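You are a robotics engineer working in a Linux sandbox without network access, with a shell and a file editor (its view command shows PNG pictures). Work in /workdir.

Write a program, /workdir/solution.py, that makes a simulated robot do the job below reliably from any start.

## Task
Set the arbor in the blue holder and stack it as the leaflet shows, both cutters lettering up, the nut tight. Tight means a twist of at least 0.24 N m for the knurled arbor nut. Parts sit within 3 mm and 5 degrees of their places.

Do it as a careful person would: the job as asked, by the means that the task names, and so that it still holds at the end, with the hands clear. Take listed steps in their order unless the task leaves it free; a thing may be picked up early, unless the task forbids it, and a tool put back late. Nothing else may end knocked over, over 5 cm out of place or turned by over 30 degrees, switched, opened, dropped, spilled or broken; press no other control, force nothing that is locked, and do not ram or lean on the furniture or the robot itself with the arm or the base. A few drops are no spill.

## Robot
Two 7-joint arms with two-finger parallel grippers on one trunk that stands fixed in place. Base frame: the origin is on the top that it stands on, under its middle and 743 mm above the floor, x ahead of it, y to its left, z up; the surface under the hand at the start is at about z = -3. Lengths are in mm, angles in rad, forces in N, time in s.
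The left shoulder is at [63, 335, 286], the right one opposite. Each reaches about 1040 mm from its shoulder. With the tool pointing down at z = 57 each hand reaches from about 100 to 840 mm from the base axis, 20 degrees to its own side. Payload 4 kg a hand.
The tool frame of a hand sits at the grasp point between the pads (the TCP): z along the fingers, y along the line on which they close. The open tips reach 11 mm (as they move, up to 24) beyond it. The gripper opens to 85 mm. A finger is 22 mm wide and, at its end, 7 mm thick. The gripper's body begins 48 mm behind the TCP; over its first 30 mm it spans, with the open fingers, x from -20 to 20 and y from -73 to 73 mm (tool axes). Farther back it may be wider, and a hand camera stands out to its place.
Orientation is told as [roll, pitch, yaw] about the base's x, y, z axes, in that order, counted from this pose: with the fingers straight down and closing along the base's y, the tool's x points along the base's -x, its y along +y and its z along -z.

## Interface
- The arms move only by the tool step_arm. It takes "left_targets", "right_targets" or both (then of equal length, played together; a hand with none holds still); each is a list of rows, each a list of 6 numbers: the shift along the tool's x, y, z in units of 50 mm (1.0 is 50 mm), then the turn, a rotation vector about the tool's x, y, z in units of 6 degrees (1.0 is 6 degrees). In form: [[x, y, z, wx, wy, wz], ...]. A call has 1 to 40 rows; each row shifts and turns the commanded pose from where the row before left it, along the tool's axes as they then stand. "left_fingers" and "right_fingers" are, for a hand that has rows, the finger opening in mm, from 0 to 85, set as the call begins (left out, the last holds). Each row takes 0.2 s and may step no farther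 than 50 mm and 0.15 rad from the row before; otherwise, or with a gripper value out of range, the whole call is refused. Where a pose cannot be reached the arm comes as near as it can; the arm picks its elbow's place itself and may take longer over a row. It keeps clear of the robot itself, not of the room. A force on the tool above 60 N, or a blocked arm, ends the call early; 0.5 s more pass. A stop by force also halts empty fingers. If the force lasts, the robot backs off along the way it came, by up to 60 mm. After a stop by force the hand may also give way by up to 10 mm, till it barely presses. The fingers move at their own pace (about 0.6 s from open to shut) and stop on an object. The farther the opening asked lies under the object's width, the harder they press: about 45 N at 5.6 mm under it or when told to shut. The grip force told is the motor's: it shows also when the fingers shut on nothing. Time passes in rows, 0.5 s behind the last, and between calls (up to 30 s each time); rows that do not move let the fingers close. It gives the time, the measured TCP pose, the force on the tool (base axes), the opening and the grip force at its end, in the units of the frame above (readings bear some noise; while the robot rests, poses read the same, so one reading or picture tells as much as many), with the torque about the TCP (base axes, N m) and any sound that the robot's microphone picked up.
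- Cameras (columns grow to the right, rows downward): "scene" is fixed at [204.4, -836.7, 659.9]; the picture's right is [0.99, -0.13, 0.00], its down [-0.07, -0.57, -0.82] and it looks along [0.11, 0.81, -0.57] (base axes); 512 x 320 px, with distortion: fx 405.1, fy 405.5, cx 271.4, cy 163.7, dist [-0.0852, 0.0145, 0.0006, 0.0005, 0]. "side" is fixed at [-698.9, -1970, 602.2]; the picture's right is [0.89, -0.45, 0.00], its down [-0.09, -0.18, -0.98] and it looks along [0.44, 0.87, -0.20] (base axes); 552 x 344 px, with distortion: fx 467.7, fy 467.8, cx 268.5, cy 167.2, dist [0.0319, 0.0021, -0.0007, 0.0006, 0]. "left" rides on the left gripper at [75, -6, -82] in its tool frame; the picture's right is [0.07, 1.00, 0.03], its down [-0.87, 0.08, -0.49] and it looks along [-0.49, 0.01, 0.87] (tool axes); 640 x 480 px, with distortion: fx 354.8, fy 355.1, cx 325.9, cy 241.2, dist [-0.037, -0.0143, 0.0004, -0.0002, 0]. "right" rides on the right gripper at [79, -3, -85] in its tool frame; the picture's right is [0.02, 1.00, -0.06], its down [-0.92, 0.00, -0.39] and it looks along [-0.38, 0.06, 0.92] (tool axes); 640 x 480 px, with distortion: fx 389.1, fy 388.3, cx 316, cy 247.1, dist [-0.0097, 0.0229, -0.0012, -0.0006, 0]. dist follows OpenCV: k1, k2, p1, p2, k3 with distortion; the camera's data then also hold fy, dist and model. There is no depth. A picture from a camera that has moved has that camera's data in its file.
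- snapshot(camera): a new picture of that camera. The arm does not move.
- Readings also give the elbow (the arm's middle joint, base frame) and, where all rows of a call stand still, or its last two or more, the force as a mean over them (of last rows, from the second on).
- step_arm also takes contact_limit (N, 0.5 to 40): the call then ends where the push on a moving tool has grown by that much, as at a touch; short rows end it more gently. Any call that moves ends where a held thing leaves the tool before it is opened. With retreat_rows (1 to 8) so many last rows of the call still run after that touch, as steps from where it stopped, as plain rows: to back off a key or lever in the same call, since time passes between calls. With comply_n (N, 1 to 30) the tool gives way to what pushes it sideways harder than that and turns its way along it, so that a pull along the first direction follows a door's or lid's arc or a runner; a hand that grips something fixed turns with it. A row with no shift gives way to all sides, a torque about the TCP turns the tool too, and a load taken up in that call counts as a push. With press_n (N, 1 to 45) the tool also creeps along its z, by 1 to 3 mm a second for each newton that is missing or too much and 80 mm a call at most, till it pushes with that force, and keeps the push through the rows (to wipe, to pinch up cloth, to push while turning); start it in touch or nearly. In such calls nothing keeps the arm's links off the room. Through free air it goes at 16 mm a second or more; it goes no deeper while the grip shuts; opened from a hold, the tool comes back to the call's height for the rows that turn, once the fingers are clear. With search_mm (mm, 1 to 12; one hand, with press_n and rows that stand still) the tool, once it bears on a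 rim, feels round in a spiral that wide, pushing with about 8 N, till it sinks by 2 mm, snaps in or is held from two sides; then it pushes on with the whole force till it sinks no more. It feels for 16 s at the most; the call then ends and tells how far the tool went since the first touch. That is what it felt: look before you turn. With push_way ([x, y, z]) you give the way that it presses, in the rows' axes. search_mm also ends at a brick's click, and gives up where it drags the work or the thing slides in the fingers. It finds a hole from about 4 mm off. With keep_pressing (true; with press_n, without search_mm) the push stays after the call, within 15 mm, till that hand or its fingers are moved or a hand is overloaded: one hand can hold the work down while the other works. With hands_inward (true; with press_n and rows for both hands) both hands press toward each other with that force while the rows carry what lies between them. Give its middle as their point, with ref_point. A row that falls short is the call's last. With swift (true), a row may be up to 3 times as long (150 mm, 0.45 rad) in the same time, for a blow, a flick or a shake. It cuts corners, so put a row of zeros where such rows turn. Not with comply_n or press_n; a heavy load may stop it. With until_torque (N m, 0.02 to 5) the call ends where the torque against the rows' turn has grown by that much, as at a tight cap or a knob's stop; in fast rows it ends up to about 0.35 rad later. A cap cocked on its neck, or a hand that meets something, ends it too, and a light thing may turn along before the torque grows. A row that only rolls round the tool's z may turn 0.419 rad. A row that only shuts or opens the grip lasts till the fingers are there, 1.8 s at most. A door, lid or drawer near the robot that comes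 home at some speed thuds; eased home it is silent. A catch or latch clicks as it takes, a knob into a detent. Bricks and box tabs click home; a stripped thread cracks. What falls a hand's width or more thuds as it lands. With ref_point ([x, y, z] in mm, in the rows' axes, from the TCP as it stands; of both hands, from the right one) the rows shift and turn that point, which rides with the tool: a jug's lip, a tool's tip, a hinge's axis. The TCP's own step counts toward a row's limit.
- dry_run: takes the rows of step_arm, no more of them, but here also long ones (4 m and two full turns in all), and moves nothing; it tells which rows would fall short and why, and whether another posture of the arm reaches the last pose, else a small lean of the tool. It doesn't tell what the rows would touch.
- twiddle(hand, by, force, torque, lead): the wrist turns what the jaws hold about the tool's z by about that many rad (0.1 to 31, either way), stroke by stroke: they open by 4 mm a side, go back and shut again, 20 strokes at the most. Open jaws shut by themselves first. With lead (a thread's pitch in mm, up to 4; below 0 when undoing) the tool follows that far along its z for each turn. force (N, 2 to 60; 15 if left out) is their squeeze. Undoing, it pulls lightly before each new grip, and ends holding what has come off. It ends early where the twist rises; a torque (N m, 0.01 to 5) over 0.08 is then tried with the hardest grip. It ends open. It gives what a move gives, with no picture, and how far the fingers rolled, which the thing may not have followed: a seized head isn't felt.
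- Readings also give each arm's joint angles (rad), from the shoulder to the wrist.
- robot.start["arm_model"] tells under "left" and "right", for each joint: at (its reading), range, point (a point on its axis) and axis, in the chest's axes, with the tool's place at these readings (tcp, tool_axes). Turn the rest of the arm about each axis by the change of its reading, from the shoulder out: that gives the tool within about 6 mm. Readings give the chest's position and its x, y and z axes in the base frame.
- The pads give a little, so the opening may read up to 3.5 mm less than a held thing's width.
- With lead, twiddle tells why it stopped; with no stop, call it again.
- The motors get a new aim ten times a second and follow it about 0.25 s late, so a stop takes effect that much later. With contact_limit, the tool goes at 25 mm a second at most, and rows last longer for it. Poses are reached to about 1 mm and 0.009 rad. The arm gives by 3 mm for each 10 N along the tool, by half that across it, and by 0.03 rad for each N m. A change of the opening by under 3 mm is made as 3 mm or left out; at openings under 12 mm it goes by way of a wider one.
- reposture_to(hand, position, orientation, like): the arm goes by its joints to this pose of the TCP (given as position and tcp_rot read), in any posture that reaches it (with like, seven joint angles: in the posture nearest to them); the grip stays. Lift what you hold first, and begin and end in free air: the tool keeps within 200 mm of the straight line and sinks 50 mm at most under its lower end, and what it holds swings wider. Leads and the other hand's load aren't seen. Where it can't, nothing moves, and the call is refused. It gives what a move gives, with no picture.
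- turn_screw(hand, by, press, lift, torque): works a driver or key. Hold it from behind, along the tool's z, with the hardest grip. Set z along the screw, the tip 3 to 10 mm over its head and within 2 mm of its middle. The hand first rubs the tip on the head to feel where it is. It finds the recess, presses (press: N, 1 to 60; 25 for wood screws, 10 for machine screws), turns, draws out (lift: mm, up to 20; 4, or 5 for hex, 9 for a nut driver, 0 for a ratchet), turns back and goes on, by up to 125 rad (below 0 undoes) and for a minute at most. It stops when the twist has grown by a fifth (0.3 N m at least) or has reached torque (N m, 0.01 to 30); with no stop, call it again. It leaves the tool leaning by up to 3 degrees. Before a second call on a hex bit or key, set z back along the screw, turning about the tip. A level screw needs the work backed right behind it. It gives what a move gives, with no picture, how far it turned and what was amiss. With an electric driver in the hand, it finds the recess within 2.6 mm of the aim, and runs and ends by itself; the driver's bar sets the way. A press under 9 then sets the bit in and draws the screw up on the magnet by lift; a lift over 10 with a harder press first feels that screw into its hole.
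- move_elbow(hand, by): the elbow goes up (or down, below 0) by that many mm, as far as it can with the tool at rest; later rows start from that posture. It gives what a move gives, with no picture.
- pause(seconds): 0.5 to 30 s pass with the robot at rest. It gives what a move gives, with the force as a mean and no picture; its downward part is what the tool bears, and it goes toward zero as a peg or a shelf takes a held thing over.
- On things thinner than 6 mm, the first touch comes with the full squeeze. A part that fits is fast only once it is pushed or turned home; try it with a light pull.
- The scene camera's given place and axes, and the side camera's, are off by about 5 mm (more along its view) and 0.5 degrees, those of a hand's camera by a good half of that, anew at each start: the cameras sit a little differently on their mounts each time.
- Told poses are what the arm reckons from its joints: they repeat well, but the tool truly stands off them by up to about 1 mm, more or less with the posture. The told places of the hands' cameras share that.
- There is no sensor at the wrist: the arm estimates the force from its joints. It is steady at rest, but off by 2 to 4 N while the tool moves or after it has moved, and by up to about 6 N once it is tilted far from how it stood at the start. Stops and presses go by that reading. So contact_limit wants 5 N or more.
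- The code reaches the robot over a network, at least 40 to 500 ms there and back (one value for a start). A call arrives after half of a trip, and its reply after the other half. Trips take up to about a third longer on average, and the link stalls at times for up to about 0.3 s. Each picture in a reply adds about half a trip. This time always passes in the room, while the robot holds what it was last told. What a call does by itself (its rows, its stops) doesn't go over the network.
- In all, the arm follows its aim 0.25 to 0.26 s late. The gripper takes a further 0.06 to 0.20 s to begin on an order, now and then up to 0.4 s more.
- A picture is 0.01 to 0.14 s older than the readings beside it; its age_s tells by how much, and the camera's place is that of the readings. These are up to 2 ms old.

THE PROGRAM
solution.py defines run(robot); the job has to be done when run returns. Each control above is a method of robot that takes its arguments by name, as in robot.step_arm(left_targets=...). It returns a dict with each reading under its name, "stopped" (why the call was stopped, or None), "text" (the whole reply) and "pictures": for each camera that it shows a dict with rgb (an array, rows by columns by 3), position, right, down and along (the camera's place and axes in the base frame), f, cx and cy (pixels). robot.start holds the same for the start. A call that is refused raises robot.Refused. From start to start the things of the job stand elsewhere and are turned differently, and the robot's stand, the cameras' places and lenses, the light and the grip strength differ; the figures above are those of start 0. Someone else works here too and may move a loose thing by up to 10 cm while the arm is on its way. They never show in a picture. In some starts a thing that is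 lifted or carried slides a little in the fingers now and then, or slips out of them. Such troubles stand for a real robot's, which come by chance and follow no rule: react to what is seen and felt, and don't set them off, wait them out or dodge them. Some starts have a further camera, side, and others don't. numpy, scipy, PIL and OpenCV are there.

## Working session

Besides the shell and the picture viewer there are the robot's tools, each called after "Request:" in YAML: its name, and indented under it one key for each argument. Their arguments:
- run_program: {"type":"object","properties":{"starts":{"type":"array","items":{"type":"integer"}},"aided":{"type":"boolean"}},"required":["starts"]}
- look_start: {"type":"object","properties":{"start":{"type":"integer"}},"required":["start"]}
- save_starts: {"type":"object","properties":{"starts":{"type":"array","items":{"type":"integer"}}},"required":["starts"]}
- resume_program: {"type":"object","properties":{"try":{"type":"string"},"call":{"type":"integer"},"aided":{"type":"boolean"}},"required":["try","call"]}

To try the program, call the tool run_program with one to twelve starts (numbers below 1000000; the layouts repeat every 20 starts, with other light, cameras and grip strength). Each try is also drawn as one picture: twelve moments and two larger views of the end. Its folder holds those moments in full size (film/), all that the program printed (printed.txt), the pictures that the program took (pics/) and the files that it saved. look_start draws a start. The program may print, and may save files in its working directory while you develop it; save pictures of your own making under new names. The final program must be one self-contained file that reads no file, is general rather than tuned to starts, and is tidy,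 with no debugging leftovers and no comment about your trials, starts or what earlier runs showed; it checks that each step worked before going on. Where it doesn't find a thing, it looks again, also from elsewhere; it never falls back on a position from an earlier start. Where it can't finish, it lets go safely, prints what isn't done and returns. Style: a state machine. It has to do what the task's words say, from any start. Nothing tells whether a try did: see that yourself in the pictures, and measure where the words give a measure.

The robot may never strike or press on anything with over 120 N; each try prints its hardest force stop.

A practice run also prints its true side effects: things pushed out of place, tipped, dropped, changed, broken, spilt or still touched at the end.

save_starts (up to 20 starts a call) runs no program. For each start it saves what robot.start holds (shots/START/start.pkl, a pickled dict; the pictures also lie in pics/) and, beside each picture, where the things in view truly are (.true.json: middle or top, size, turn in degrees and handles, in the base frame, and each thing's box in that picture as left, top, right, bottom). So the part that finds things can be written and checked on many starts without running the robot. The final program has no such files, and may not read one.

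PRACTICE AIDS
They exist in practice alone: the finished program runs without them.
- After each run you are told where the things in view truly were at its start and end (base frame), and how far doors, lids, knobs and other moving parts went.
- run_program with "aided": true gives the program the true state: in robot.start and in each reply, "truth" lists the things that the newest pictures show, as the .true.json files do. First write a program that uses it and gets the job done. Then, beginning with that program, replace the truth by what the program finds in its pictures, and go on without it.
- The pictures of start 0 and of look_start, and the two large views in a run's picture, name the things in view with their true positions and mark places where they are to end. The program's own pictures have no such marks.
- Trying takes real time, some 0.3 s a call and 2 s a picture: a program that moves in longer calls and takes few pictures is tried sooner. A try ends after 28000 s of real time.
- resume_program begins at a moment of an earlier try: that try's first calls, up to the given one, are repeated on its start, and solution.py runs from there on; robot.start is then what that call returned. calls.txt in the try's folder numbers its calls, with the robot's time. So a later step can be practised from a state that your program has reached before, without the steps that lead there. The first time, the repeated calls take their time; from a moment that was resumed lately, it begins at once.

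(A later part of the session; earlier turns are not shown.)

```bash
cd /workdir && cat src/30_fit.py
```

```text
# ---------------------------------------------------------------- finding things

BENCH_CORNER, BENCH_SIZE = (-200, -750), (1050, 1500)
SEEN = 0.26  # the least score of a thing that is really there
SURE = 0.40  # a score that ends the search for a better fit


def outlines(thing, views, changes):
    """For each view that shows the thing: a weight, the doubled angle of the normal, and what the
    picture says of it (-1 to 1), for each edge point after each change (shift, turn, growth).

    The turn is about the middle of the thing's top and in the thing's own axes.
    """
    maps = thing.axes @ Rotation.from_rotvec(changes[:, 3:6]).as_matrix()
    maps = maps.transpose(0, 2, 1) * (thing.scale * (1 + changes[:, 6, None, None]))
    tops = (thing.along(thing.height) + changes[:, :3])[:, None]
    for view in (view for view in views if view.shows(thing)):
        edges = thing.shape.edges((view.eye - thing.foot) @ thing.axes / thing.scale)[::view.stride]
        points = tops + (edges[:, :3] - UP * thing.shape.height) @ maps
        pixels = view.project(points)
        ways = (view.project(points + edges[:, 3:] @ maps) - pixels).view(np.complex64)[..., 0]
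        lengths = np.abs(ways) + 1e-6
        normals = -(ways / lengths) ** 2
        field = cv2.remap(view.edges, pixels, None, cv2.INTER_LINEAR)
        weights = field[..., 2] * lengths * np.float32(300 / np.linalg.norm(view.eye - thing.foot))
        yield weights, normals, field[..., 0] * normals.real + field[..., 1] * normals.imag


def agreement(thing, views, changes):
    """How well the views show the thing's edges after each change of it."""
    total, count = np.zeros(len(changes)), np.ones(len(changes))
    for weights, _, support in outlines(thing, views, changes):
        total += (weights * support).sum(1)
        count += weights.sum(1)
    return total / count


def changed(thing, change, score):
    axes = thing.axes @ Rotation.from_rotvec(change[3:6]).as_matrix()
    growth = 1 + change[6]
    foot = thing.along(thing.height) + change[:3] - axes[:, 2] * thing.height * growth
    return Thing(thing.shape, foot, axes, thing.scale * growth, float(score))


def refine(thing, views, freedom, rounds=7):
    """The best fit near the given one; each row of freedom is a change that may be made."""
    random = np.random.default_rng(0)
    mean, spread = np.zeros(len(freedom)), np.eye(len(freedom))
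    best = mean
    for _ in range(rounds):
        trials = np.vstack([best, mean, random.multivariate_normal(mean, spread, 40 * len(freedom))])
        trials = np.clip(trials, -2.5, 2.5)
        scores = agreement(thing, views, trials @ freedom)
        elite = trials[np.argsort(-scores)[:len(trials) // 8]]
        best, mean, spread = elite[0], elite.mean(0), 0.8 * np.cov(elite.T) + 0.2 * spread
    return changed(thing, best @ freedom, scores.max())


def leeway(across=0.0, up=0.0, lean=0.0, spin=0.0, growth=0.0):
    sizes = np.array([across, across, up, lean, lean, spin, growth])
    return np.diag(sizes)[sizes > 0]


def best_change(thing, views, changes):
    scores = agreement(thing, views, changes)
    return changed(thing, changes[scores.argmax()], scores.max())


def best_shift(thing, views, shifts):
    return best_change(thing, views, np.pad(shifts, ((0, 0), (0, 4))))


def best_of(fits):
    return max(fits, key=lambda fit: fit.score)


def best_spin(thing, views, steps=12):
    """The thing turned about its own axis to where it fits best."""
    changes = np.zeros((15, 7))
    changes[:, 5] = (np.arange(15) - 7) / 15 * math.tau / steps
    return best_of(best_change(replace(thing, axes=thing.axes @ turned(step * math.tau / steps)), views, changes)
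                   for step in range(steps))


def stances(thing):
    """The thing, and also upside down where that shows: by the nut's boss and by the run of a cutter's teeth."""
    return [thing, thing.flipped()] if thing.shape.faces_differ else [thing]


class Plan:
    """Views laid flat on a rectangle of the bench; rows run along x and columns along y."""

    def __init__(self, views, bench, corner, size, pitch):
        self.views, self.bench, self.corner, self.pitch = views, bench, np.array(corner[:2], float), pitch
        self.size = (round(size[1] / pitch), round(size[0] / pitch))
        self.seen = [self.flat(view, view.clear) for view in views]

    @cached_property
    def edges(self):
        """The edges of each flat view, in thousandths."""
        return [np.int16(edge_field(self.flat(view, view.colour())) * 1000) * cv2.erode(seen, np.ones((5, 5)))[..., None]
                for view, seen in zip(self.views, self.seen)]

    def flat(self, view, image):
        origin = np.r_[self.corner, self.bench] - view.eye
        warp = view.lens @ view.axes.T @ np.array([[0, self.pitch, 0], [self.pitch, 0, 0], origin]).T
        columns, rows = np.arange(self.size[0]), np.arange(self.size[1])[:, None]
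        flat = cv2.warpPerspective(image, warp, self.size, flags=cv2.INTER_LINEAR | cv2.WARP_INVERSE_MAP)
        flat[warp[2, 0] * columns + warp[2, 1] * rows + warp[2, 2] < 1] = 0
        return flat

    def summed(self, layers, height):
        """The sum of one flat layer for each view, as they fall on a level over the bench."""
        total = 0
        for view, layer in zip(self.views, layers):
            eye = view.eye[2] - self.bench
            shrink = max(eye - height, 1) / eye
            row, column = (view.eye[:2] - self.corner) / self.pitch * (1 - shrink)
            total = total + cv2.warpAffine(layer, np.array([[shrink, 0, column], [0, shrink, row]]), self.size)
        return total

    def roundness(self, height, radii):
        """For each place, how much of level circles about it the views agree on."""
        field = self.summed(self.edges, height) / ((self.summed(self.seen, height)[..., None] + 1) * np.float32(1000))
        half = math.ceil(max(radii) / self.pitch) + 3
        rows, columns = np.mgrid[-half:half + 1, -half:half + 1]
        bands = [np.exp(-(np.hypot(rows, columns) - radius / self.pitch) ** 2) for radius in radii]
        band = np.mean([band / band.sum() for band in bands], 0)
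        angle = 2 * np.arctan2(rows, columns)
        return (cv2.filter2D(field[..., 0], -1, band * np.cos(angle))
                + cv2.filter2D(field[..., 1], -1, band * np.sin(angle)))

    def likely_places(self, shape, count):
        if shape is ARBOR:
            votes = self.roundness(FLANGE_TOP, [21, 21, 16.5]) + self.roundness(shape.height, [6.2])
        elif shape is HOLDER:
            votes = self.roundness(shape.height, [shape.radius, shape.radius, 14])
        else:
            votes = self.roundness(shape.height, [shape.radius - bool(shape.teeth), shape.bore])
        rows, columns = np.nonzero((votes == ndimage.maximum_filter(votes, round(24 / self.pitch))) & (votes > 0.03))
        order = np.argsort(-votes[rows, columns])[:count]
        return [np.r_[self.corner + self.pitch * np.array([rows[k], columns[k]]), self.bench] for k in order]

    def bare_bench(self):
        """For each view, where it shows the bench's own colour and the grain that the others show."""
        grains, tints = [], []
        for view, seen in zip(self.views, self.seen):
            colour = view.colour()
            light = np.maximum(colour[..., :1], 0) + 8
            flat = self.flat(view, np.dstack([np.log(light), colour[..., 1:] / light]))
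            grains.append(evened(blur(flat[..., 0], 0.6) - blur(flat[..., 0], 1.5)) * cv2.erode(seen, np.ones((7, 7))))
            tints.append(np.float16(flat[..., 1:]))
        total, masks = sum(grains), []
        for grain, tint in zip(grains, map(np.float32, tints)):
            same = same_grain(grain, evened(total - grain))
            if same.any():
                usual = np.median(tint[same], 0)
                same &= np.linalg.norm(blur(tint, 1) - usual, axis=2) < 0.04 + 0.25 * np.linalg.norm(usual)
            masks.append(cv2.morphologyEx(np.uint8(same), cv2.MORPH_OPEN, np.ones((7, 7))))
        return masks


def evened(grain):
    return grain / np.sqrt(blur(grain * grain, 2) + 4e-6)


def same_grain(first, second):
    """Where two textures agree along every direction, which stripes that line up by chance do not."""
    (ax, ay), (bx, by) = np.gradient(first), np.gradient(second)
    xx = blur(ax * bx - 0.2 * (ax * ax + bx * bx), 3)
    yy = blur(ay * by - 0.2 * (ay * ay + by * by), 3)
    xy = blur((ax * by + ay * bx) / 2 - 0.2 * (ax * ay + bx * by), 3)
    return (xx > 0) & (xx * yy > xy * xy)


def key_darkness(arbor, view):
    """Above 0 if the view shows a dark line where the key should be, below 0 if it shows none."""
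    way = (view.eye - arbor.middle) @ arbor.axes
    across = polar(np.arange(-12, 13) / 2, bearing(way) + math.pi / 2)
    strips = arbor.foot + (polar(9, 0, np.arange(120, 175, 2.0))[:, None] + across).reshape(-1, 3) @ arbor.axes.T
    if abs(bearing(way)) > 1.2 or apart(way, UP) < 0.12 * way[2] or not view.sample(view.clear, strips).all():
        return 0.0
    light = np.log(view.sample(view.rgb, strips).mean(1) + 5).reshape(-1, len(across)).mean(0)
    valley = (np.minimum(light[:-14], light[14:]) - light[7:-7]).max()
    return (valley - 0.2) / np.linalg.norm(way)


def key_side(arbor, views):
    """The arbor, turned by half a turn if its key shows on the other side."""
    return max((arbor, replace(arbor, axes=arbor.axes * [-1, -1, 1])),
               key=lambda thing: sum(key_darkness(thing, view) for view in views))


def fit_standing(thing, views):
    """The best fit of a thing that stands on either end at about this place."""
    fit = best_of(best_spin(refine(best_spin(stance, views), views, leeway(across=1.5, spin=0.05), rounds=4), views)
                  for stance in stances(thing))
    return key_side(fit, views) if thing.shape is ARBOR else fit


def colourfulness(ring, views):
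    """How much redder than blue a ring is."""
    wall = ring.middle + circle((ring.shape.bore + ring.radius) / 2, 0) @ ring.axes.T
    colours = np.vstack([view.sample(view.rgb, wall)[view.sample(view.clear, wall) > 0] for view in views]) + 1.0
    return float(np.median(1 - colours[:, 2] / colours[:, 0])) if len(colours) else 0.0


def rated(thing, views):
    """The thing with a stricter score. Half of it comes from the edges in the worst direction,
    so that a straight line cannot pass for a ring, and a wrong colour lowers it."""
    total, count = 0.0, 50.0
    for weights, normals, support in outlines(thing, views, np.zeros((1, 7))):
        facing = weights * (1 + (normals * np.exp(1j * np.arange(6)[:, None] * math.tau / 6)).real) ** 2
        worst = ((facing * support).sum(1) / (facing.sum(1) + 1)).min()
        total += (weights * (support + worst)).sum() / 2
        count += weights.sum()
    colours = thing.shape.colours
    doubtful = colours and total > 0 and not colours[0] < colourfulness(thing, views) < colours[1]
    return replace(thing, score=total / count * (0.6 if doubtful else 1))


def find(shapes, views, bench, taken=()):
    """Those of the shapes that the views show standing on the bench, away from the taken places."""
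    plan = Plan(views, bench, BENCH_CORNER, BENCH_SIZE, 1.25)
    spots, fits, merits = [], {}, np.zeros((len(shapes), 5 * len(shapes)))
    for row, shape in enumerate(shapes):
        for place in plan.likely_places(shape, 5):
            fit = rated(fit_standing(Thing(shape, place, np.eye(3)), views), views)
            if fit.score < SEEN or any(apart(fit.foot, other) < HOLDER.radius for other in taken):
                continue
            column = next((k for k, spot in enumerate(spots) if apart(spot, fit.foot) < 18), len(spots))
            spots[column:column + 1] = [fit.foot]
            fits[row, column], merits[row, column] = fit, fit.score
    return {shapes[row]: fits[row, column] for row, column in zip(*linear_sum_assignment(-merits ** 3))
            if merits[row, column] >= SEEN}


def fit_on_axis(shape, views, seat, top):
    """The best fit of a shape that stands on its seat, or has caught on the way down to it from this height."""
    fits = [best_spin(stance, views, steps=12 if shape.keyed else 1) for rise in np.arange(0, top - seat[2] + 1, 3)
            for stance in stances(Thing(shape, seat + rise * UP, np.eye(3)))]
    return rated(best_spin(refine(best_of(fits), views, leeway(across=0.8, up=1, spin=0.03)), views), views)


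def fit_fallen(guess, views, soft_views):
    """The best fit, in any posture, near a rough guess."""
    swing = 3 / max(guess.radius, guess.height / 2)
    fits = []
    for fit in [guess, guess.flipped()] if guess.shape is ARBOR else stances(guess):
        fit = best_shift(fit, soft_views, np.outer(np.linspace(-0.5, 0.5, 71) * fit.height, fit.axes[:, 2]))
        fit = best_spin(refine(fit, soft_views, leeway(across=2.5, up=2, lean=swing)), views)
        fits.append(refine(fit, views, leeway(across=0.7, up=0.7, lean=swing / 4, spin=0.04), rounds=5))
    return best_of(fits)


def rummage(shape, views, places):
    """The best fits of a shape that lies or leans at one of these places, tried patch by patch in their order."""
    soft_views = [view.softened() for view in views]
    leans = {1.54: 60, 1.3: 60, 1.05: 48} if shape is ARBOR else {1.57: 25, 1.05: 12, 0.5: 8}  # and how many headings
    postures = [turned(heading, lean) for lean, count in leans.items() for heading in np.arange(count) * math.tau / count]
    patches, fits = {}, []
    for place in places:
        patches.setdefault((place[0] // 60, place[1] // 60), []).append(place)
    for patch in map(np.array, patches.values()):
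        centre = patch.mean(0)
        guesses = [Thing(shape, centre, axes).resting(centre) for axes in postures]
        nearest = sorted((view for view in soft_views if view.shows(guesses[0])),
                         key=lambda view: np.linalg.norm(view.eye - centre))[:5]
        if len(nearest) >= 2:
            guess = best_of(best_shift(guess, nearest, patch - centre) for guess in guesses)
            if guess.score > 0.12:
                fits.append(rated(fit_fallen(guess, views, soft_views), views))
        if fits and fits[-1].score > SURE:
            break
    return fits
```

```bash
cd /workdir && cat src/40_arm.py src/50_room.py
```

```text
# ---------------------------------------------------------------- the arms
# A pose of a hand is [x, y, z, heading, tilt]: the heading is that of the camera's side,
# and a tilt above 0 leans the hand so that the camera comes over the fingers.

UPPER_ARM, FOREARM, HAND_LENGTH = 420.8, 314.4, 309.5


def tool_axes(pose):
    return turned(pose[..., 3], pose[..., 4]) * [1, -1, -1]


def between(start, end, step=40.0, turn=0.13):
    """Evenly spaced poses that lead from one pose to another."""
    way = end - start
    count = max(1, math.ceil(max(np.linalg.norm(way[:3]) / step, np.linalg.norm(way[3:]) / turn)))
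    return start + way * np.linspace(0, 1, count + 1)[1:, None]


class Arm:
    def __init__(self, robot, hand):
        self.robot, self.hand = robot, hand
        self.side = 1 if hand == "left" else -1
        self.shoulder = np.array([60, 330 * self.side, 286])
        self.rest = np.array([305, 330 * self.side, 675, 0, 0.6])
        self.ready = np.array([310, 50 * self.side, 330, -0.8 * self.side, 0])
        self.mount_error = np.zeros(6)
        self.pose = np.zeros(5)
        self.read(robot.start)

    @property
    def frame(self):
        return self.pose[:3], self.tool

    def read(self, reply):
        def reading(name):
            return np.array(reply[f"{self.hand}_{name}"], float)

        self.tool = Rotation.from_euler("xyz", reading("tcp_rot")).as_matrix() @ TOOL_DOWN
        heading = self.pose[3] + wrap(bearing(self.tool[:, 1]) + math.pi / 2 - self.pose[3])
        self.pose = np.r_[reading("position"), heading, math.atan2(self.tool[2, 0], -self.tool[2, 2])]
        self.gap, self.elbow = float(reading("finger_gap")), reading("elbow")
        self.force, self.torque = reading("contact_force"), reading("torque")
        self.joints = reading("joint angles")
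        return reply.get("stopped")

    def posture(self, poses):
        """The joint angles, the elbow and the wrist for these poses, with the elbow up."""
        axes = tool_axes(poses)
        wrist = poses[:, :3] - HAND_LENGTH * axes[:, :, 2]
        x, y, z = (wrist - self.shoulder).T
        span = (x * x + y * y + z * z - UPPER_ARM ** 2 - FOREARM ** 2) / (2 * UPPER_ARM * FOREARM)
        swing, bend = np.arctan2(y, x), np.arccos(np.clip(span, -1, 1))
        lean = (np.arctan2(np.hypot(x, y), z)
                - np.arctan2(FOREARM * np.sin(bend), UPPER_ARM + FOREARM * np.cos(bend)))
        hand = turned(swing, -lean - bend).transpose(0, 2, 1) @ axes * [-1, -1, 1]
        roll, pitch = np.arctan2(hand[:, 1, 2], hand[:, 0, 2]), np.arccos(np.clip(hand[:, 2, 2], -1, 1))
        twist = wrap(np.arctan2(hand[:, 1, 0] - hand[:, 0, 1], hand[:, 0, 0] + hand[:, 1, 1]) - roll)
        joints = np.stack([-self.side * swing, lean, 0 * lean, bend, self.side * roll, pitch, self.side * twist], 1)
        elbow = self.shoulder + UPPER_ARM * polar(np.sin(lean), swing, np.cos(lean))
        return joints, elbow, wrist

    def sweep(self, start, end, bow):
        """Poses from one to another; with bow 0 in a straight line, with 1 the wrist circles the shoulder."""
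        joints, _, wrists = self.posture(np.array([start, end]))
        swings, spans = -self.side * joints[:, 0], [apart(wrist, self.shoulder) for wrist in wrists]
        poses = between(start, end, step=40 - 12 * bow, turn=0.13 - 0.04 * bow)
        share = np.linspace(0, 1, len(poses) + 1)[1:]
        arc = self.shoulder + polar(np.interp(share, [0, 1], spans), np.interp(share, [0, 1], swings))
        poses[:, :2] += bow * (arc - self.posture(poses)[2])[:, :2]
        return np.vstack([between(a, b, step=45, turn=0.14) for a, b in zip([start, *poses], poses)])

    def rows(self, poses):
        places = np.vstack([self.pose[:3], poses[:, :3]])
        axes = np.concatenate([self.tool[None], tool_axes(poses)])
        shifts = np.einsum("nij,ni->nj", axes[:-1], np.diff(places, axis=0))
        turns = Rotation.from_matrix(axes[:-1].transpose(0, 2, 1) @ axes[1:]).as_rotvec()
        return np.hstack([shifts / 50, turns / math.radians(6)]).tolist()

    def step(self, rows, gap=None, **options):
        if gap is not None:
            options[f"{self.hand}_fingers"] = float(np.clip(gap, 0, 85))
        stopped = self.read(self.robot.step_arm(**{f"{self.hand}_targets": rows}, **options))
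        if stopped and "left the tool" in stopped:
            raise Trouble(f"the {self.hand} hand has lost what it held")
        return stopped

    def travel(self, poses, **options):
        """Pass through these poses in free air."""
        for leg in np.array_split(poses, math.ceil(len(poses) / 38)):
            rows = self.rows(leg) + [[0.0] * 6] * 2
            self.pose[3] = leg[-1, 3]
            stopped = self.step(rows, **options)
            if stopped or np.linalg.norm(self.pose[:3] - leg[-1, :3]) > 12:
                raise Trouble(f"the {self.hand} hand did not arrive: {stopped or 'out of reach'}")

    def move(self, pose, **options):
        self.travel(between(self.pose, pose), **options)

    def nearest(self, pose):
        """The same pose, with the heading that is the shortest turn away."""
        return np.r_[pose[:3], self.pose[3] + wrap(pose[3] - self.pose[3]), pose[4]]

    def settle(self, pose):
        """Take out what error is left after a move."""
        for _ in range(2):
            error = self.nearest(pose) - self.pose
            if np.linalg.norm(error[:3]) > 0.8 or np.linalg.norm(np.r_[error[3:], self.tool[2, 1]]) > 0.006:
                self.move(self.nearest(pose))

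    def feel(self, pose, limit, step=2.5):
        """Go slowly toward a pose; tells whether something was met on the way."""
        poses = between(self.pose, self.nearest(pose), step)
        return any(self.step(self.rows(leg) + [[0.0] * 6] * 2, contact_limit=limit)
                   for leg in np.array_split(poses, math.ceil(len(poses) / 38)))

    def can_pass(self, poses):
        """Whether the robot itself finds a path in reach; it is shown the path's corners."""
        corners = np.abs(np.diff(np.vstack([self.pose, poses, poses[-1]]), 2, axis=0)) @ [1, 1, 1, 300, 300]
        corners[::5] += 20
        rows = self.rows(poses[np.sort(np.argsort(-corners)[:40])])
        try:
            text = self.robot.dry_run(**{f"{self.hand}_targets": rows})["text"]
        except self.robot.Refused:
            return False
        dbg('dry', text[:300])
        return "fall short" not in text

    def withdraw(self):
        """Raise the hand well over the bench, drawing it in where the arm would be too short."""
        out = (self.posture(self.pose[None])[2][0] - self.shoulder)[:2]
        place = self.pose[:2] - out * max(0, 1 - 480 / np.linalg.norm(out))
        self.step(self.rows(between(self.pose, np.r_[place, max(420, self.pose[2]), self.pose[3:]])))
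        if self.pose[2] < 290:
            raise Trouble(f"the {self.hand} hand does not come up")

    def raise_elbow(self):
        lack = self.posture(self.pose[None])[1][0, 2] - self.elbow[2]
        if lack > 15:
            self.read(self.robot.move_elbow(hand=self.hand, by=float(lack)))

    def reposture(self, pose):
        """Go to a pose by the joints, which brings the elbow up."""
        orientation = Rotation.from_matrix(tool_axes(pose) @ TOOL_DOWN).as_euler("xyz")
        reply = self.robot.reposture_to(hand=self.hand, position=pose[:3].tolist(), orientation=orientation.tolist(),
                                        like=self.posture(pose[None])[0][0].tolist())
        self.pose[3] = pose[3]
        if self.read(reply):
            raise Trouble(f"the {self.hand} arm was stopped: {reply['stopped']}")

    def fingers(self, gap):
        self.step([[0.0] * 6] * 3, gap)

    def look(self):
        picture = self.robot.snapshot(camera=self.hand)["pictures"][self.hand]
        return View(picture, self.hand, self.pose[:3], self.tool, self.gap, self.mount_error)

    def lookout(self, x, y, height, degrees, tilt):
        """The pose with the wrist at this place; y and the heading count toward the arm's own side."""
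        pose = np.array([x, y * self.side, height, math.radians(degrees) * self.side, tilt])
        pose[:2] += HAND_LENGTH * tool_axes(pose)[:2, 2]
        return pose


LOOKOUTS = [  # wrist x, wrist y, height of the TCP, heading in degrees, tilt
    (240, 100, 430, 100, 0.0), (280, 210, 400, 105, 0.4), (290, 220, 400, 70, 0.4), (240, 100, 370, 10, 0.55),
    (280, 60, 310, 0, 0.0), (270, 240, 400, -40, 0.0), (300, 300, 420, -90, 0.1), (350, 170, 350, -100, 0.55),
    (380, 250, 400, -150, 0.0), (300, 170, 370, -170, 0.5),
]


# ---------------------------------------------------------------- keeping clear of things

def chain(start, end, radius, count):
    """Balls [x, y, z, radius] in a row."""
    centres = np.linspace(start, end, count, axis=-2)
    return np.concatenate([centres, np.full(centres.shape[:-1] + (1,), radius)], -1)


TRUNK = np.vstack([chain([0, 0, 0], [0, 0, 60], 48, 3), chain([-110, 0, 112], [82, 0, 112], 29, 9),
                   chain([0, 0, 120], [-190, 0, 900], 26, 22)]
                  + [chain([60, y, 0], [60, y, 290], 54, 8) for y in (-330, 330)])


def hull_of(mask):
    corners = cv2.convexHull(cv2.findNonZero(np.uint8(mask)))
    return cv2.fillConvexPoly(np.zeros(mask.shape, np.uint8), corners, 1) > 0


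class Clutter:
    """The space that the walls and the things which are no part of the job may fill."""
    CELL = 6.0

    def __init__(self, views, bench, things):
        plan = Plan(views, bench, BENCH_CORNER, BENCH_SIZE, self.CELL / 3)
        hulls = [hull for thing in things for hull in thing.hulls(9)]
        hulls += [ball[:3] + circle(ball[3] + 15, 0) for ball in TRUNK if ball[2] < 300]
        bare, judged = plan.bare_bench(), []
        for view, mask in zip(views, bare):
            open_sight = cv2.erode(view.clear, np.ones((15, 15)), borderValue=0)
            for hull in hulls:
                view.blot(open_sight, hull)
            judged.append(plan.flat(view, open_sight) | mask)

        def votes(height):
            return plan.summed(bare, height)[::3, ::3], plan.summed(judged, height)[::3, ::3]

        def vacant(height):
            free, total = votes(height)
            return free >= np.minimum(1.1 + 0.1 * total, 0.1 + 0.3 * total)

        free, total = votes(0)
        top = hull_of(ndimage.binary_opening(free >= 2, iterations=2))
        footprint = ndimage.binary_opening(top & ~vacant(0) & (total >= 2), np.ones((3, 3)))
        levels = np.arange(0, 330, self.CELL)
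        solid = np.logical_and.accumulate([footprint & ~vacant(level) for level in levels])
        solid &= levels[:, None, None] < self.tallest(footprint)
        top[0] |= np.abs(BENCH_CORNER[1] + self.CELL * np.arange(top.shape[1])) < 380  # behind the robot
        self.walls = ndimage.distance_transform_edt(hull_of(top)) * self.CELL
        solid[0, 0, 0] = True
        depth = ndimage.distance_transform_edt(~vacant(12)) * self.CELL
        self.hiding = hull_of(top) & (self.CELL < depth) & (depth < 45)
        self.things = ndimage.distance_transform_edt(~solid) * self.CELL
        self.origin = np.r_[BENCH_CORNER, bench]

    def tallest(self, footprint):
        """A bound on heights: loose things are low, and the leaflet leans away from the robot."""
        cells = np.indices(footprint.shape).astype(float)
        outward = cells * self.CELL + np.reshape(BENCH_CORNER, (2, 1, 1))
        outward /= np.linalg.norm(outward, axis=0) + 1
        nearer = [ndimage.map_coordinates(footprint, cells - k * outward, order=0) for k in range(1, 30)]
        return np.clip(np.logical_and.accumulate(nearer).sum(0) * self.CELL * 2.2, 100, 310)

    def hiding_places(self, near):
        """Places where something unknown is, or the edge of it, the nearest first."""
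        cells = np.argwhere(np.kron(self.hiding, np.ones((2, 2))))
        places = self.origin + np.pad(cells, ((0, 0), (0, 1))) * self.CELL / 2
        return places[np.argsort(np.linalg.norm(places - near, axis=1))]

    def distance(self, points):
        row, column, level = np.moveaxis((points - self.origin) / self.CELL, -1, 0)
        things = ndimage.map_coordinates(self.things, [level, row, column], order=1, mode="nearest")
        things += np.maximum(level - len(self.things), 0) * self.CELL
        walls = ndimage.map_coordinates(self.walls, [row, column], order=1, mode="nearest")
        return np.minimum(things, walls)


def hand_balls(gap):
    """Balls that fill the gripper, its camera and the wrist, in the tool's frame."""
    half, tip = gap / 2, finger_reach(gap)
    balls = [chain([0, -28, -69], [0, 28, -69], 21, 3), chain([0, 0, -120], [0, 0, -HAND_LENGTH], 44, 6),
             chain([82, -22, -100], [82, 22, -100], 24, 3)]
    for side in (-1, 1):
        balls += [chain([x, side * (half + 4), tip - 4], [x, side * (half + 9), tip - 34], 4.5, 4) for x in (-7, 7)]
        balls.append(chain([0, side * (half + 10), tip - 50], [0, side * (47 + gap / 8), -62], 16, 3))
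    return np.vstack(balls)


def placed(balls, poses):
    centres = poses[:, None, :3] + balls[:, :3] @ tool_axes(poses).transpose(0, 2, 1)
    return np.concatenate([centres, np.broadcast_to(balls[:, 3:], centres.shape[:2] + (1,))], -1)


def arm_balls(arm, poses, gap):
    _, elbow, wrist = arm.posture(poses)
    return np.concatenate([placed(hand_balls(gap), poses), chain(elbow, wrist, 52, 6)], 1)


def in_reach(joints):
    """Whether postures lie within the joints' ranges and away from a straight wrist."""
    swing, lean, _, bend, roll, pitch, twist = joints.T
    return ((abs(swing) < 2.3) & (lean > -0.45) & (0.3 < bend) & (bend < 2.47) & (abs(roll) < 2.3) & (abs(twist) < 2.8)
            & (np.interp(abs(roll), [0, 1.2], [0.12, 0.5]) < pitch) & (pitch < 1.95))


class Room:
    """The bench, all that stands on it, and the ways between."""

    def __init__(self, arms):
        self.arms = arms
        self.bench, self.clutter, self.things = None, None, {}

    def column(self, thing):
        """The thing's shape, and those that share its axis."""
        return [thing.shape] + [shape for shape, other in self.things.items() if apart(other.foot, thing.foot) < 10]

    def clearance(self, arm, balls, skip=()):
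        """For each set of balls, its least distance from all but the skipped shapes."""
        centres, radii = balls[..., :3], balls[..., 3]
        other = self.arms[self.arms[0] is arm]
        robot = np.vstack([TRUNK, arm_balls(other, other.rest[None], 85)[0, :12],
                           chain(other.shoulder, other.posture(other.rest[None])[1][0], 52, 8)])
        gaps = [(cdist(centres.reshape(-1, 3), robot[:, :3]) - robot[:, 3]).min(1).reshape(radii.shape)]
        if self.clutter:
            gaps.append(self.clutter.distance(centres))
        gaps += [thing.distance(centres) for shape, thing in self.things.items() if shape not in skip]
        return ((np.min(gaps, 0) - radii) * np.interp(radii, [5, 16, 44], [2.5, 1, 0.6])).min(1)

    def route(self, arm, start, end, gap, load=None):
        """Poses that lead up, across and down from one pose to another, or None."""
        joints = arm.posture(np.array([start, end]))[0]
        turn = -arm.side * np.diff(joints[:, 0] + joints[:, 4] + joints[:, 6])[0]
        end = np.r_[end[:3], start[3] + turn + wrap(end[3] - start[3] - turn), end[4]]
        best, most = None, -math.inf
        caps = (0.3, math.inf) if max(start[4], end[4]) > 0.4 else (math.inf,)
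        for rise, bow, cap in itertools.product((0, 40, 80, 130, 190, -60, -150), (0, 0.5, 1), caps):
            level = max(start[2], end[2]) + rise
            first, last = (np.r_[pose[:2], max(level, pose[2]), pose[3], min(pose[4], cap)] for pose in (start, end))
            across = arm.sweep(first, last, bow)
            path = np.vstack([between(start, first), across, between(last, end)])
            if in_reach(arm.posture(path[1:])[0]).all():
                balls = arm_balls(arm, across, gap)
                if load:
                    balls = np.concatenate([balls, placed(load.balls(), across)], 1)
                room = min(self.clearance(arm, balls, [load and load.shape]).min(), 20) - abs(rise) / 50 - bow
                if room > most:
                    best, most = path, room
        return best
```

```bash
cd /workdir && cat src/60_grip.py; cat src/99_dev.py; cat build.sh get.sh tmp/sub.py
```

```text
# ---------------------------------------------------------------- choosing a grip
# The slant of a grip is the tilt that the hand has when what it holds stands upright.

QUARTER = math.pi / 2
HALF_PAD = 11
STEEP_SLANTS = (0.0, 0.3, -0.3, 0.62)  # these suit the stacking
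FLAT_SLANTS = (1.17, QUARTER)  # these take a lying thing from above
TILT_RANGE = (-0.7, 1.27)  # beyond it the camera or the wrist would meet the bench


def grip_width(thing):
    if thing.shape is ARBOR:
        return (16 if thing.upright else 24) * thing.scale  # by the spindle, or else by the shank
    return 2 * thing.radius


def grip_pose(thing, heading, slant, bench):
    """The pose in which the pads lie on both sides of a thing, clear of its foot and of the bench."""
    lowest = (160 if thing.upright else 55) if thing.shape is ARBOR else max(2.5, thing.height - 17)
    beyond = math.copysign(HALF_PAD * (math.cos(slant) - math.cos(2 * slant)), slant)
    lean = math.atan2(thing.axes[:, 2] @ polar(1, heading), thing.axes[2, 2])
    tips = thing.foot + turned(heading, -lean) @ [beyond, 0, lowest + HALF_PAD * abs(math.sin(slant))]
    tips[2] = max(tips[2], bench + 2.5 + HALF_PAD * abs(math.sin(slant - lean)))
    pose = np.r_[tips, heading, slant - lean]
    pose[:3] -= tool_axes(pose)[:, 2] * finger_reach(grip_width(thing))
    return pose


def holds(thing, bench):
    """The poses in which a thing can be gripped, and for each the thing in the tool's frame."""
    headings = (thing.yaw + np.radians(np.arange(0, 360, 12)) if thing.standing
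                else bearing(thing.axes[:, 2]) + np.array([0, math.pi]))
    if thing.shape is ARBOR and thing.standing:  # the pads must not come on the key
        headings = headings[np.abs(np.sin(headings - thing.yaw)) < 0.45]
    slants = STEEP_SLANTS if thing.upright else FLAT_SLANTS
    if thing.shape is not ARBOR and not thing.upright:
        slants += (-0.4, 0.0, 0.45, 0.95)
    picks, loads = [], []
    for stance, heading, slant in itertools.product((thing, thing.flipped()), headings, slants):
        pick = grip_pose(stance, heading, slant, bench)
        if TILT_RANGE[0] < pick[4] < TILT_RANGE[1] and (stance is thing or thing.shape is not ARBOR):
            picks.append(pick)
            loads.append((thing if thing.shape.faces_differ else stance).within(pick[:3], tool_axes(pick)))
    return np.array(picks), loads


def resting_tilt(load):
    """The hand's tilt that sets a load down as nearly upright as can be, and the quarter turns it then lacks."""
    slant = math.atan2(load.axes[0, 2], -load.axes[2, 2])
    tilts = ((wrap(slant + turns * QUARTER), abs(turns)) for turns in (0, 1, -1, 2))
    return next((tilt, turns) for tilt, turns in tilts if TILT_RANGE[0] < tilt < TILT_RANGE[1])


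def delivery_pose(load, goal):
    """The pose that brings a load, given in the tool's frame, to the goal."""
    axes = goal.axes @ load.axes.T
    pose = np.r_[goal.foot, bearing(axes[:, 1]) + QUARTER, math.atan2(axes[2, 0], -axes[2, 2])]
    pose[:3] -= tool_axes(pose) @ load.foot
    return pose


def raised(poses, by):
    return poses + np.multiply.outer(by, [0, 0, 1, 0, 0])


def standoff(poses, arbor, gap):
    """How far above each pose the hand has to stop to keep its body off the arbor."""
    rises = np.arange(60, -1, -1.5)
    body = hand_balls(gap)[:12]
    clear = [(arbor.distance(placed(body, raised(poses, rise))[..., :3]) - body[:, 3]).min(1) > 3 for rise in rises]
    return rises[np.maximum(np.logical_and.accumulate(clear).sum(0) - 1, 0)]


def effort(room, arm, poses, gap, rises, skip):
    """For each pose, how awkward it is to come straight down to it; infinite if out of reach."""
    room_left, strain = np.full(len(poses), 25.0), np.zeros(len(poses))
    for rise in rises:
        above = raised(poses, rise)
        joints = arm.posture(above)[0]
        room_left = np.minimum(room_left, room.clearance(arm, arm_balls(arm, above, gap), skip))
        _, _, _, bend, roll, _, twist = np.abs(joints.T)
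        limits = np.interp(bend, [0.3, 0.7, 1.1, 2.2, 2.5], [20, 4, 0, 0, 6]) + 2 * roll + 10 * np.maximum(twist - 2.2, 0)
        strain = np.maximum(strain, np.where(in_reach(joints), limits, np.inf))
    return strain + (25 - room_left) ** 2 / 15


@dataclass
class Grip:
    """One way to take a thing; without a goal it is only set down, to be taken anew."""
    cost: float
    arm: Arm
    pick: np.ndarray
    opening: float
    load: Thing
    goal: Thing = None


def grips(room, thing, goals, detour):
    """The ways to bring a thing to one of the goals; setting it down in between costs the detour."""
    picks, loads = holds(thing, room.bench)
    if not loads:
        return []
    width = grip_width(thing)
    tilts, turns = np.array([resting_tilt(load) for load in loads]).T
    leaning = sum(np.maximum(10 * tilt, -17 * tilt) for tilt in (picks[:, 4], tilts))
    straight, roundabout, easiest = [], [], math.inf
    for arm in room.arms:
        taking = np.array([effort(room, arm, picks, width + spare, (0, 25, 60, 110, 160), room.column(thing)) + extra
                           for spare, extra in ((26, 0), (12, 4))])
        openings = width + np.array([26, 12])[taking.argmin(0)]
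        taking = taking.min(0) + leaning
        roundabout += map(Grip, taking + 40 * turns, itertools.repeat(arm), picks, openings, loads)
        for goal in goals if thing.upright else []:
            puts = np.array([delivery_pose(load, goal) for load in loads])
            short = np.zeros(len(puts)) if thing.shape is ARBOR else standoff(puts, room.things[ARBOR], width)
            putting = 0.1 * short + effort(room, arm, raised(puts, short), width + 16, (0, 60, 130), room.column(goal))
            if thing.shape is NUT:
                putting[np.abs(tilts) > 0.1] = math.inf
            easiest = min(easiest, putting.min())
            straight += map(Grip, taking + putting, itertools.repeat(arm), picks, openings, loads, itertools.repeat(goal))
    for grip in roundabout:
        grip.cost += easiest + detour if thing.upright else 0
    return [grip for grip in straight + roundabout if grip.cost < math.inf]


def parking(room, arm, load, wish):
    """The load as it would rest on a free spot of the bench near the wished place."""
    spots = np.array([[x, y, room.bench] for x in range(210, 571, 30) for y in range(-300, 301, 30)])
    space = room.clearance(arm, chain(spots + 16 * UP, spots + 60 * UP, 16, 2), [load.shape])
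    merits = np.minimum(space, 70) / 2 - np.linalg.norm(spots - wish, axis=1) / 30
    best = np.argsort(-merits)[:8]
    stances = [load.moved(np.zeros(3), tool_axes(np.array([0, 0, 0, heading, resting_tilt(load)[0]])))
               for heading in np.radians(np.arange(0, 360, 20))]
    goals = [stance.resting(spot) for spot in spots[best] for stance in stances]
    puts = np.array([delivery_pose(load, goal) for goal in goals])
    costs = effort(room, arm, puts, 2 * load.radius + 16, (0, 60, 130, 200), [load.shape])
    return goals[np.argmin(costs - np.repeat(merits[best], len(stances)))]


# ---- DEV RECORDER
import pickle as _pk, time as _tm, traceback as _tb
np.set_printoptions(precision=2, suppress=True, linewidth=200)
_S = []; _L = open('log.txt', 'w'); _TAG = ['']
def dbg(*a): print(*a, file=_L, flush=True)
def _look(self):
    r = self.robot.snapshot(camera=self.hand); pic = r['pictures'][self.hand]
    d = {k: v for k, v in pic.items() if k != 'rgb'}
    d.update(png=cv2.imencode('.png', np.array(pic['rgb']))[1], hand=self.hand, p=self.pose[:3].copy(), R=self.tool, gap=self.gap, truth=r.get('truth'), tag=_TAG[0], err=self.mount_error)
    _S.append(d); dbg('   shot', len(_S) - 1)
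    return View(pic, self.hand, self.pose[:3], self.tool, self.gap, self.mount_error)
Arm.look = _look
_read0 = Arm.read
def _read(self, reply):
    s = _read0(self, reply)
    dbg(f"   t{reply['t']} {self.hand[0]}", self.pose[:3], np.round(self.pose[3:], 3).tolist(), 'lean %.3f' % self.tool[2, 1], 'g', self.gap, 'F', self.force, 'T', self.torque, 'q', self.joints, (s or '')[:110], reply.get('sound', '') or '')
    return s
Arm.read = _read
def _wrap_state(name):
    f = getattr(Job, name)
    def g(self):
        _TAG[0] = name + ' ' + (self.todo[0].name if self.todo else ''); dbg('STATE', _TAG[0])
        try: return f(self)
        except Exception as e: dbg('TROUBLE', e); raise
    g.__name__ = name; setattr(Job, name, g)
for _n in 'stow survey locate choose approach grasp park carry fit tighten inspect recover let_go finish'.split(): _wrap_state(_n)
_run0 = run
def run(robot):
    t = _tm.time()
    try: _run0(robot)
    except BaseException: print(_tb.format_exc()[-200:]); dbg(_tb.format_exc())
    finally: _pk.dump(_S, open('shots.pkl', 'wb')); print('real', round(_tm.time() - t), 'pics', len(_S))
#!/bin/sh
# ./build.sh [dev [extra.py]]: joins src/ into solution.py; "dev" keeps dbg lines and adds the recorder
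cd /workdir; cat src/[0-8]*.py | grep -v "dbg(" > dev/sol.py; cp dev/sol.py solution.py
[ "$1" = dev ] && cat src/[0-8]*.py $2 src/9*.py > solution.py
python3 -m py_compile solution.py dev/sol.py; wc -l solution.py
#!/bin/sh
# ./get.sh prefix runs...: copies logs and shots to data/r<prefix><start>
p=$1; shift
for n in "$@"; do for d in /workdir/runs/${n}_start*; do s=${d##*start}; cp $(find $d -name shots.pkl) /workdir/data/r$p$s.pkl; cp $(find $d -name log.txt) /workdir/data/r$p$s.log; done; done
def sub(f,a,b,n=1):
    import glob
    f=glob.glob(f'/workdir/src/{f}*')[0]
    s=open(f).read(); assert a in s,(f,a); open(f,'w').write(s.replace(a,b,n))
def between(f,a,b,new):
    import glob
    f=glob.glob(f'/workdir/src/{f}*')[0]
    s=open(f).read(); i=s.index(a); j=s.index(b,i+1) if b else len(s); open(f,'w').write(s[:i]+new+s[j:])
```

```bash
cd /workdir && cat src/80_job.py
```

```text
# ---------------------------------------------------------------- the job

PATIENCE = 9  # setbacks with one part before the job is given up
NUDGES = [(0, 20), (0.07, 15), (-0.07, 15), (0.14, 15), (-0.14, 15), (0, 30), (0.22, 15), (-0.22, 15)]  # turn, push
TORQUE = 0.45  # N m, well over the 0.24 that counts as tight


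class Job:
    """A state machine: each state is a method that returns the next one.

    stow -> survey -> choose -> approach -> grasp -> carry -> fit [-> tighten] -> inspect -> choose ... -> finish
    A thing that has to be righted or taken anew goes grasp -> park -> choose.
    Any trouble leads to recover, and from there to a new survey.
    """

    def __init__(self, robot):
        self.robot = robot
        self.arms = [Arm(robot, hand) for hand in ("left", "right")]
        self.room = Room(self.arms)
        self.things = self.room.things
        self.todo = [ARBOR] + RINGS
        self.arm = None  # the arm that is out of its rest
        self.grip = None
        self.load = None  # what the fingers hold, in the tool's frame
        self.sighted = None  # the load as the hand's camera last showed it
        self.views = []  # pictures of the loose things as they now stand
        self.setbacks = 0

    def run(self):
        state = self.stow
        while state:
            try:
                state = state()
            except (Trouble, self.robot.Refused) as trouble:
                print(f"{state.__name__}: {trouble}")
                self.setbacks += 1
                state = None if state == self.let_go else self.recover if self.setbacks < PATIENCE + 3 else self.let_go
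        if self.todo:
            print("Not done, still to be fitted:", ", ".join(shape.name for shape in self.todo))
        else:
            print("The arbor is stacked and its nut is tight.")

    # ---- helpers

    @property
    def thing(self):
        return self.things[self.todo[0]]

    @property
    def held(self):
        return self.load.moved(*self.arm.frame)

    def use(self, arm):
        """Bring this arm over the bench, and the other one to its rest."""
        if arm is not self.arm:
            if self.arm:
                self.come_back()
                self.arm.reposture(self.arm.rest)
            self.arm = None
            if arm:
                arm.reposture(arm.ready)
                self.arm = arm

    def come_back(self):
        """Bring the working arm to its ready pose, in its usual posture."""
        arm = self.arm
        path = self.room.route(arm, arm.pose, arm.ready, arm.gap, self.load)
        if path is not None and arm.can_pass(path):
            arm.travel(path)
        else:
            arm.withdraw()
        arm.reposture(arm.ready)

    def go(self, pose, gap=None):
        path = self.room.route(self.arm, self.arm.pose, pose, gap or self.arm.gap, self.load)
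        if path is None:
            raise Trouble(f"the {self.arm.hand} hand finds no way")
        self.arm.travel(path, gap=gap)
        self.arm.raise_elbow()
        self.arm.settle(path[-1])

    def over(self, pose):
        """The pose from which the hand comes straight down to this one."""
        return np.r_[pose[:2], max(self.room.bench + 190, pose[2] + 85), pose[3:]]

    def seat(self):
        """Where the next part's foot belongs, and the height at which it enters."""
        if self.todo[0] is ARBOR:
            return self.things[HOLDER].along(-ARBOR_SINKS), self.things[HOLDER].along(HOLDER.height + 11)[2]
        arbor = self.things[ARBOR]
        level = FLANGE_TOP + sum(self.things[ring].height for ring in RINGS if ring not in self.todo)
        return arbor.along(level), arbor.along(arbor.height)[2]

    def goals(self):
        shape = self.todo[0]
        if shape is ARBOR:
            yaws = self.things[HOLDER].yaw + np.array([0, math.pi])
        else:
            yaws = self.things[ARBOR].yaw + np.arange(1 if shape.keyed else 6)
        return [replace(self.thing, foot=self.seat()[0], axes=turned(yaw)) for yaw in yaws]

    def entry(self, load, goal):
        """The pose from which a load is lowered to its seat."""
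        return raised(delivery_pose(load, goal), self.seat()[1] + 15 - goal.foot[2])

    def confirm(self):
        """Look at the next thing from close by; tells whether the chosen grip still suits it."""
        view, before = self.arm.look(), self.thing
        if not view.shows(before):
            return True
        near = refine(before, [view], leeway(across=2))
        dbg('NEAR', near.foot, round(near.score, 2))
        if near.score < SEEN or apart(near.foot, before.foot) > 4:
            raise Trouble(f"the {before.shape.name} is not where it was")
        self.views.append(view)
        if before.shape.keyed and before.standing:
            spun = fit_standing(near, self.views)
            near = spun.shifted(near.middle - spun.middle)
            dbg('SPUN', round(math.degrees(spun.yaw)), spun.upright, round(spun.score, 2))
        self.things[before.shape] = near
        self.grip.pick[:3] += near.middle - before.middle
        return np.linalg.norm(near.axes - before.axes) < 0.3

    def watch_load(self):
        """Follow the load if it has slid in the fingers."""
        view, before = self.arm.look(), self.sighted.moved(*self.arm.frame)
        still = refine(before, [view], leeway(across=0.15, up=0.15))
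        freedom = leeway(across=1.2, up=1.2, lean=0.04, spin=0.07 * before.shape.keyed)
        slid = best_of(refine(before.shifted(-UP * depth), [view], freedom) for depth in (0, 3, 6, 9))
        dbg('LOAD', (slid.middle - before.middle) @ self.arm.tool, np.degrees(Rotation.from_matrix(slid.axes @ before.axes.T).as_rotvec()) @ self.arm.tool, round(still.score, 2), round(slid.score, 2), 'SLID' * (slid.score > max(SEEN, 1.25 * still.score)))
        if slid.score > max(SEEN, 1.25 * still.score):
            self.load = self.held.within(before.foot, before.axes).moved(slid.foot, slid.axes).within(*self.arm.frame)
            self.sighted = slid.within(*self.arm.frame)

    def release(self):
        self.arm.fingers(2 * self.todo[0].radius + 16)
        self.load = None
        self.arm.move(self.over(self.arm.pose))

    # ---- states

    def stow(self):
        for arm in self.arms:
            arm.withdraw()
        for arm in sorted(self.arms, key=lambda arm: -arm.side * arm.pose[1]):
            arm.reposture(arm.rest)
        return self.survey

    def survey(self):
        """Look over the whole bench with both hands, after each setback from other places."""
        self.views = []
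        change = np.array([0, 0, 15, 10, 0.05]) * [0, 1, -1][self.setbacks % 3]
        for arm in sorted(self.arms, key=lambda arm: arm is not self.arm):
            self.use(arm)
            for lookout in LOOKOUTS + change:
                arm.move(arm.lookout(*lookout), gap=85)
                self.views.append(arm.look())
            arm.reposture(arm.ready)
        if self.room.bench is None:
            self.room.bench, errors = calibrate(self.views)
            for arm in self.arms:
                arm.mount_error = errors[arm.hand]
            dbg('CAL', self.room.bench, errors)
        return self.locate

    def locate(self):
        """Find the parts and the obstacles in the survey's pictures."""
        shape, bench = self.todo[0], self.room.bench
        for loose in self.todo:
            self.things.pop(loose, None)
        wanted = self.todo + [HOLDER] * (HOLDER not in self.things)
        self.things.update(find(wanted, self.views, bench, [thing.foot for thing in self.things.values()]))
        for f in self.things.values(): dbg('FOUND', f.shape.name, f.foot, f.upright, round(math.degrees(f.yaw)), round(f.score, 2))
        self.room.clutter = Clutter(self.views, bench, self.things.values())
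        for needed in (HOLDER, shape):
            if needed not in self.things:
                raise Trouble(f"the {needed.name} is not to be seen")
        return self.choose

    def choose(self):
        """Settle on a hand and a grip that get the next part to its seat, or at least nearer to it."""
        if not self.todo or self.setbacks >= PATIENCE:
            return self.finish
        options = grips(self.room, self.thing, self.goals(), 15 + 10 * self.setbacks)
        options.sort(key=lambda grip: grip.cost + 3 * (grip.arm is not self.arm))
        for grip in options[:40]:
            over = self.over(grip.pick)
            end = (self.entry(grip.load, grip.goal) if grip.goal
                   else self.over(delivery_pose(grip.load, self.spot(grip.arm, grip.load))))
            onward = self.room.route(grip.arm, over, end, grip.opening, grip.load)
            if onward is None:
                continue
            self.use(grip.arm)
            there = self.room.route(grip.arm, grip.arm.pose, over, grip.opening)
            if there is not None and grip.arm.can_pass(np.vstack([there, grip.pick, onward])):
                self.grip = grip
                dbg('GRIP', grip.arm.hand, round(grip.cost), grip.pick, grip.opening, 'straight' if grip.goal else 'via the bench')
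                return self.approach
        raise Trouble(f"there is no way to take the {self.todo[0].name}")

    def spot(self, arm, load):
        return parking(self.room, arm, load, [380, 0, self.room.bench] + polar(100, 2.4 * self.setbacks))

    def approach(self):
        self.go(self.over(self.grip.pick), self.grip.opening)
        return self.grasp if self.confirm() else self.choose

    def grasp(self):
        arm = self.arm
        if arm.feel(raised(self.grip.pick, 45), 8, step=5) or arm.feel(self.grip.pick, 8):
            raise Trouble("the fingers met something on the way down")
        arm.settle(self.grip.pick)
        if not self.confirm():
            arm.move(self.over(arm.pose))
            return self.choose
        arm.fingers(0)
        if abs(arm.gap - grip_width(self.thing)) > 4.5:
            raise Trouble(f"the fingers missed the {self.thing.shape.name}")
        self.load = self.thing.within(*arm.frame)
        self.load.foot[1] = 0
        freedom = leeway(across=1.2, up=1.2, lean=0.02, spin=0.04 * self.load.shape.keyed)
        self.sighted = refine(self.held, [arm.look()], freedom).within(*arm.frame)
        dbg('BASE', self.sighted.middle - self.load.middle, np.degrees(Rotation.from_matrix(self.sighted.axes @ self.load.axes.T).as_rotvec()), round(self.sighted.score, 2))
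        arm.move(self.over(arm.pose))
        return self.carry if self.grip.goal else self.park

    def park(self):
        """Set the load down on a free spot of the bench."""
        arm = self.arm
        self.watch_load()
        goal = self.spot(arm, self.load)
        self.go(self.over(delivery_pose(self.load, goal)))
        self.watch_load()
        put = delivery_pose(self.load, goal)
        if not arm.feel(raised(put, 15), 8, step=5):
            arm.feel(raised(put, -8), 6, step=1.5)
        dbg('PARK', self.held.foot - goal.foot)
        if self.held.foot[2] > goal.foot[2] + 12:
            raise Trouble("the spot on the bench is not free")
        self.release()
        self.things[goal.shape], self.views = goal, []
        self.setbacks += 1
        return self.choose

    def carry(self):
        self.go(self.entry(self.load, self.grip.goal))
        self.watch_load()
        self.arm.settle(self.entry(self.load, self.grip.goal))
        return self.fit

    def fit(self):
        """Lower the load to its seat by feel, turning it to and fro where it catches."""
        arm, goal = self.arm, self.grip.goal
        short = 0 if goal.shape is ARBOR else standoff(delivery_pose(self.load, goal)[None], self.things[ARBOR], arm.gap)[0]
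        push, caught, nudges = 10, None, iter(())
        while True:
            arm.feel(raised(arm.pose, goal.foot[2] - self.held.foot[2] + (short or -7)), push)
            foot = self.held.foot
            dbg('FIT', push, short, foot - goal.foot, round(math.degrees(wrap(self.held.yaw - goal.yaw))))
            if foot[2] - goal.foot[2] < short + (12 if goal.shape is NUT else 5):
                return self.tighten if goal.shape is NUT else self.inspect
            if caught is None or foot[2] < caught.foot[2] - 5:
                caught, nudges = self.held, iter(NUDGES)
            turn, push = next(nudges, (None, None))
            if push is None:
                if foot[2] < self.seat()[1] - 20:
                    self.release()
                raise Trouble(f"the {goal.shape.name} does not go home")
            aim = replace(goal, foot=foot + 3 * UP, axes=turned(caught.yaw + turn))
            arm.move(arm.nearest(delivery_pose(self.load, aim)))

    def tighten(self):
        """Run the nut down its thread until the twist has risen to the torque."""
        arm, seat = self.arm, self.seat()[0]
        start, travel = arm.pose.copy(), self.held.foot[2] - seat[2]
        self.load = None
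        for _ in range(6):
            stopped = arm.read(self.robot.twiddle(hand=arm.hand, by=10, force=15, torque=TORQUE, lead=PITCH))
            dbg('TWIST', stopped, round(start[2] - arm.pose[2], 1), round(travel, 1))
            if stopped:
                break
            arm.move(np.r_[seat[:2], arm.pose[2:4], 0])
        return self.inspect

    def inspect(self):
        """Let go of the part and see that it sits where it belongs."""
        goal = self.grip.goal
        self.release()
        seen = refine(goal, [self.arm.look()], leeway(across=1, spin=0.02))
        dbg('SET', seen.foot - goal.foot, round(math.degrees(wrap(seen.yaw - goal.yaw)), 1), round(seen.score, 2))
        self.things[self.todo.pop(0)], self.setbacks = goal, 0
        return self.choose

    def recover(self):
        """Set down what is still in the fingers, and get the hand up and out of the way."""
        arm = self.arm
        if arm is None:
            return self.stow
        if self.load:
            arm.fingers(0)
            if abs(arm.gap - grip_width(self.thing)) > 4.5:
                self.load = None
        if self.grip and not self.load:
            arm.fingers(self.grip.opening)
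        if self.grip and arm.pose[2] < 250:
            arm.move(self.over(arm.pose))
        self.come_back()
        return self.park if self.load else self.survey if self.todo and self.setbacks < PATIENCE else self.finish

    def let_go(self):
        """The last resort: lower the load until something bears it, and open the fingers."""
        if self.load:
            self.arm.feel(raised(self.arm.pose, self.room.bench - self.arm.pose[2]), 8)
            self.release()

    def finish(self):
        self.use(None)


def run(robot):
    Job(robot).run()
```

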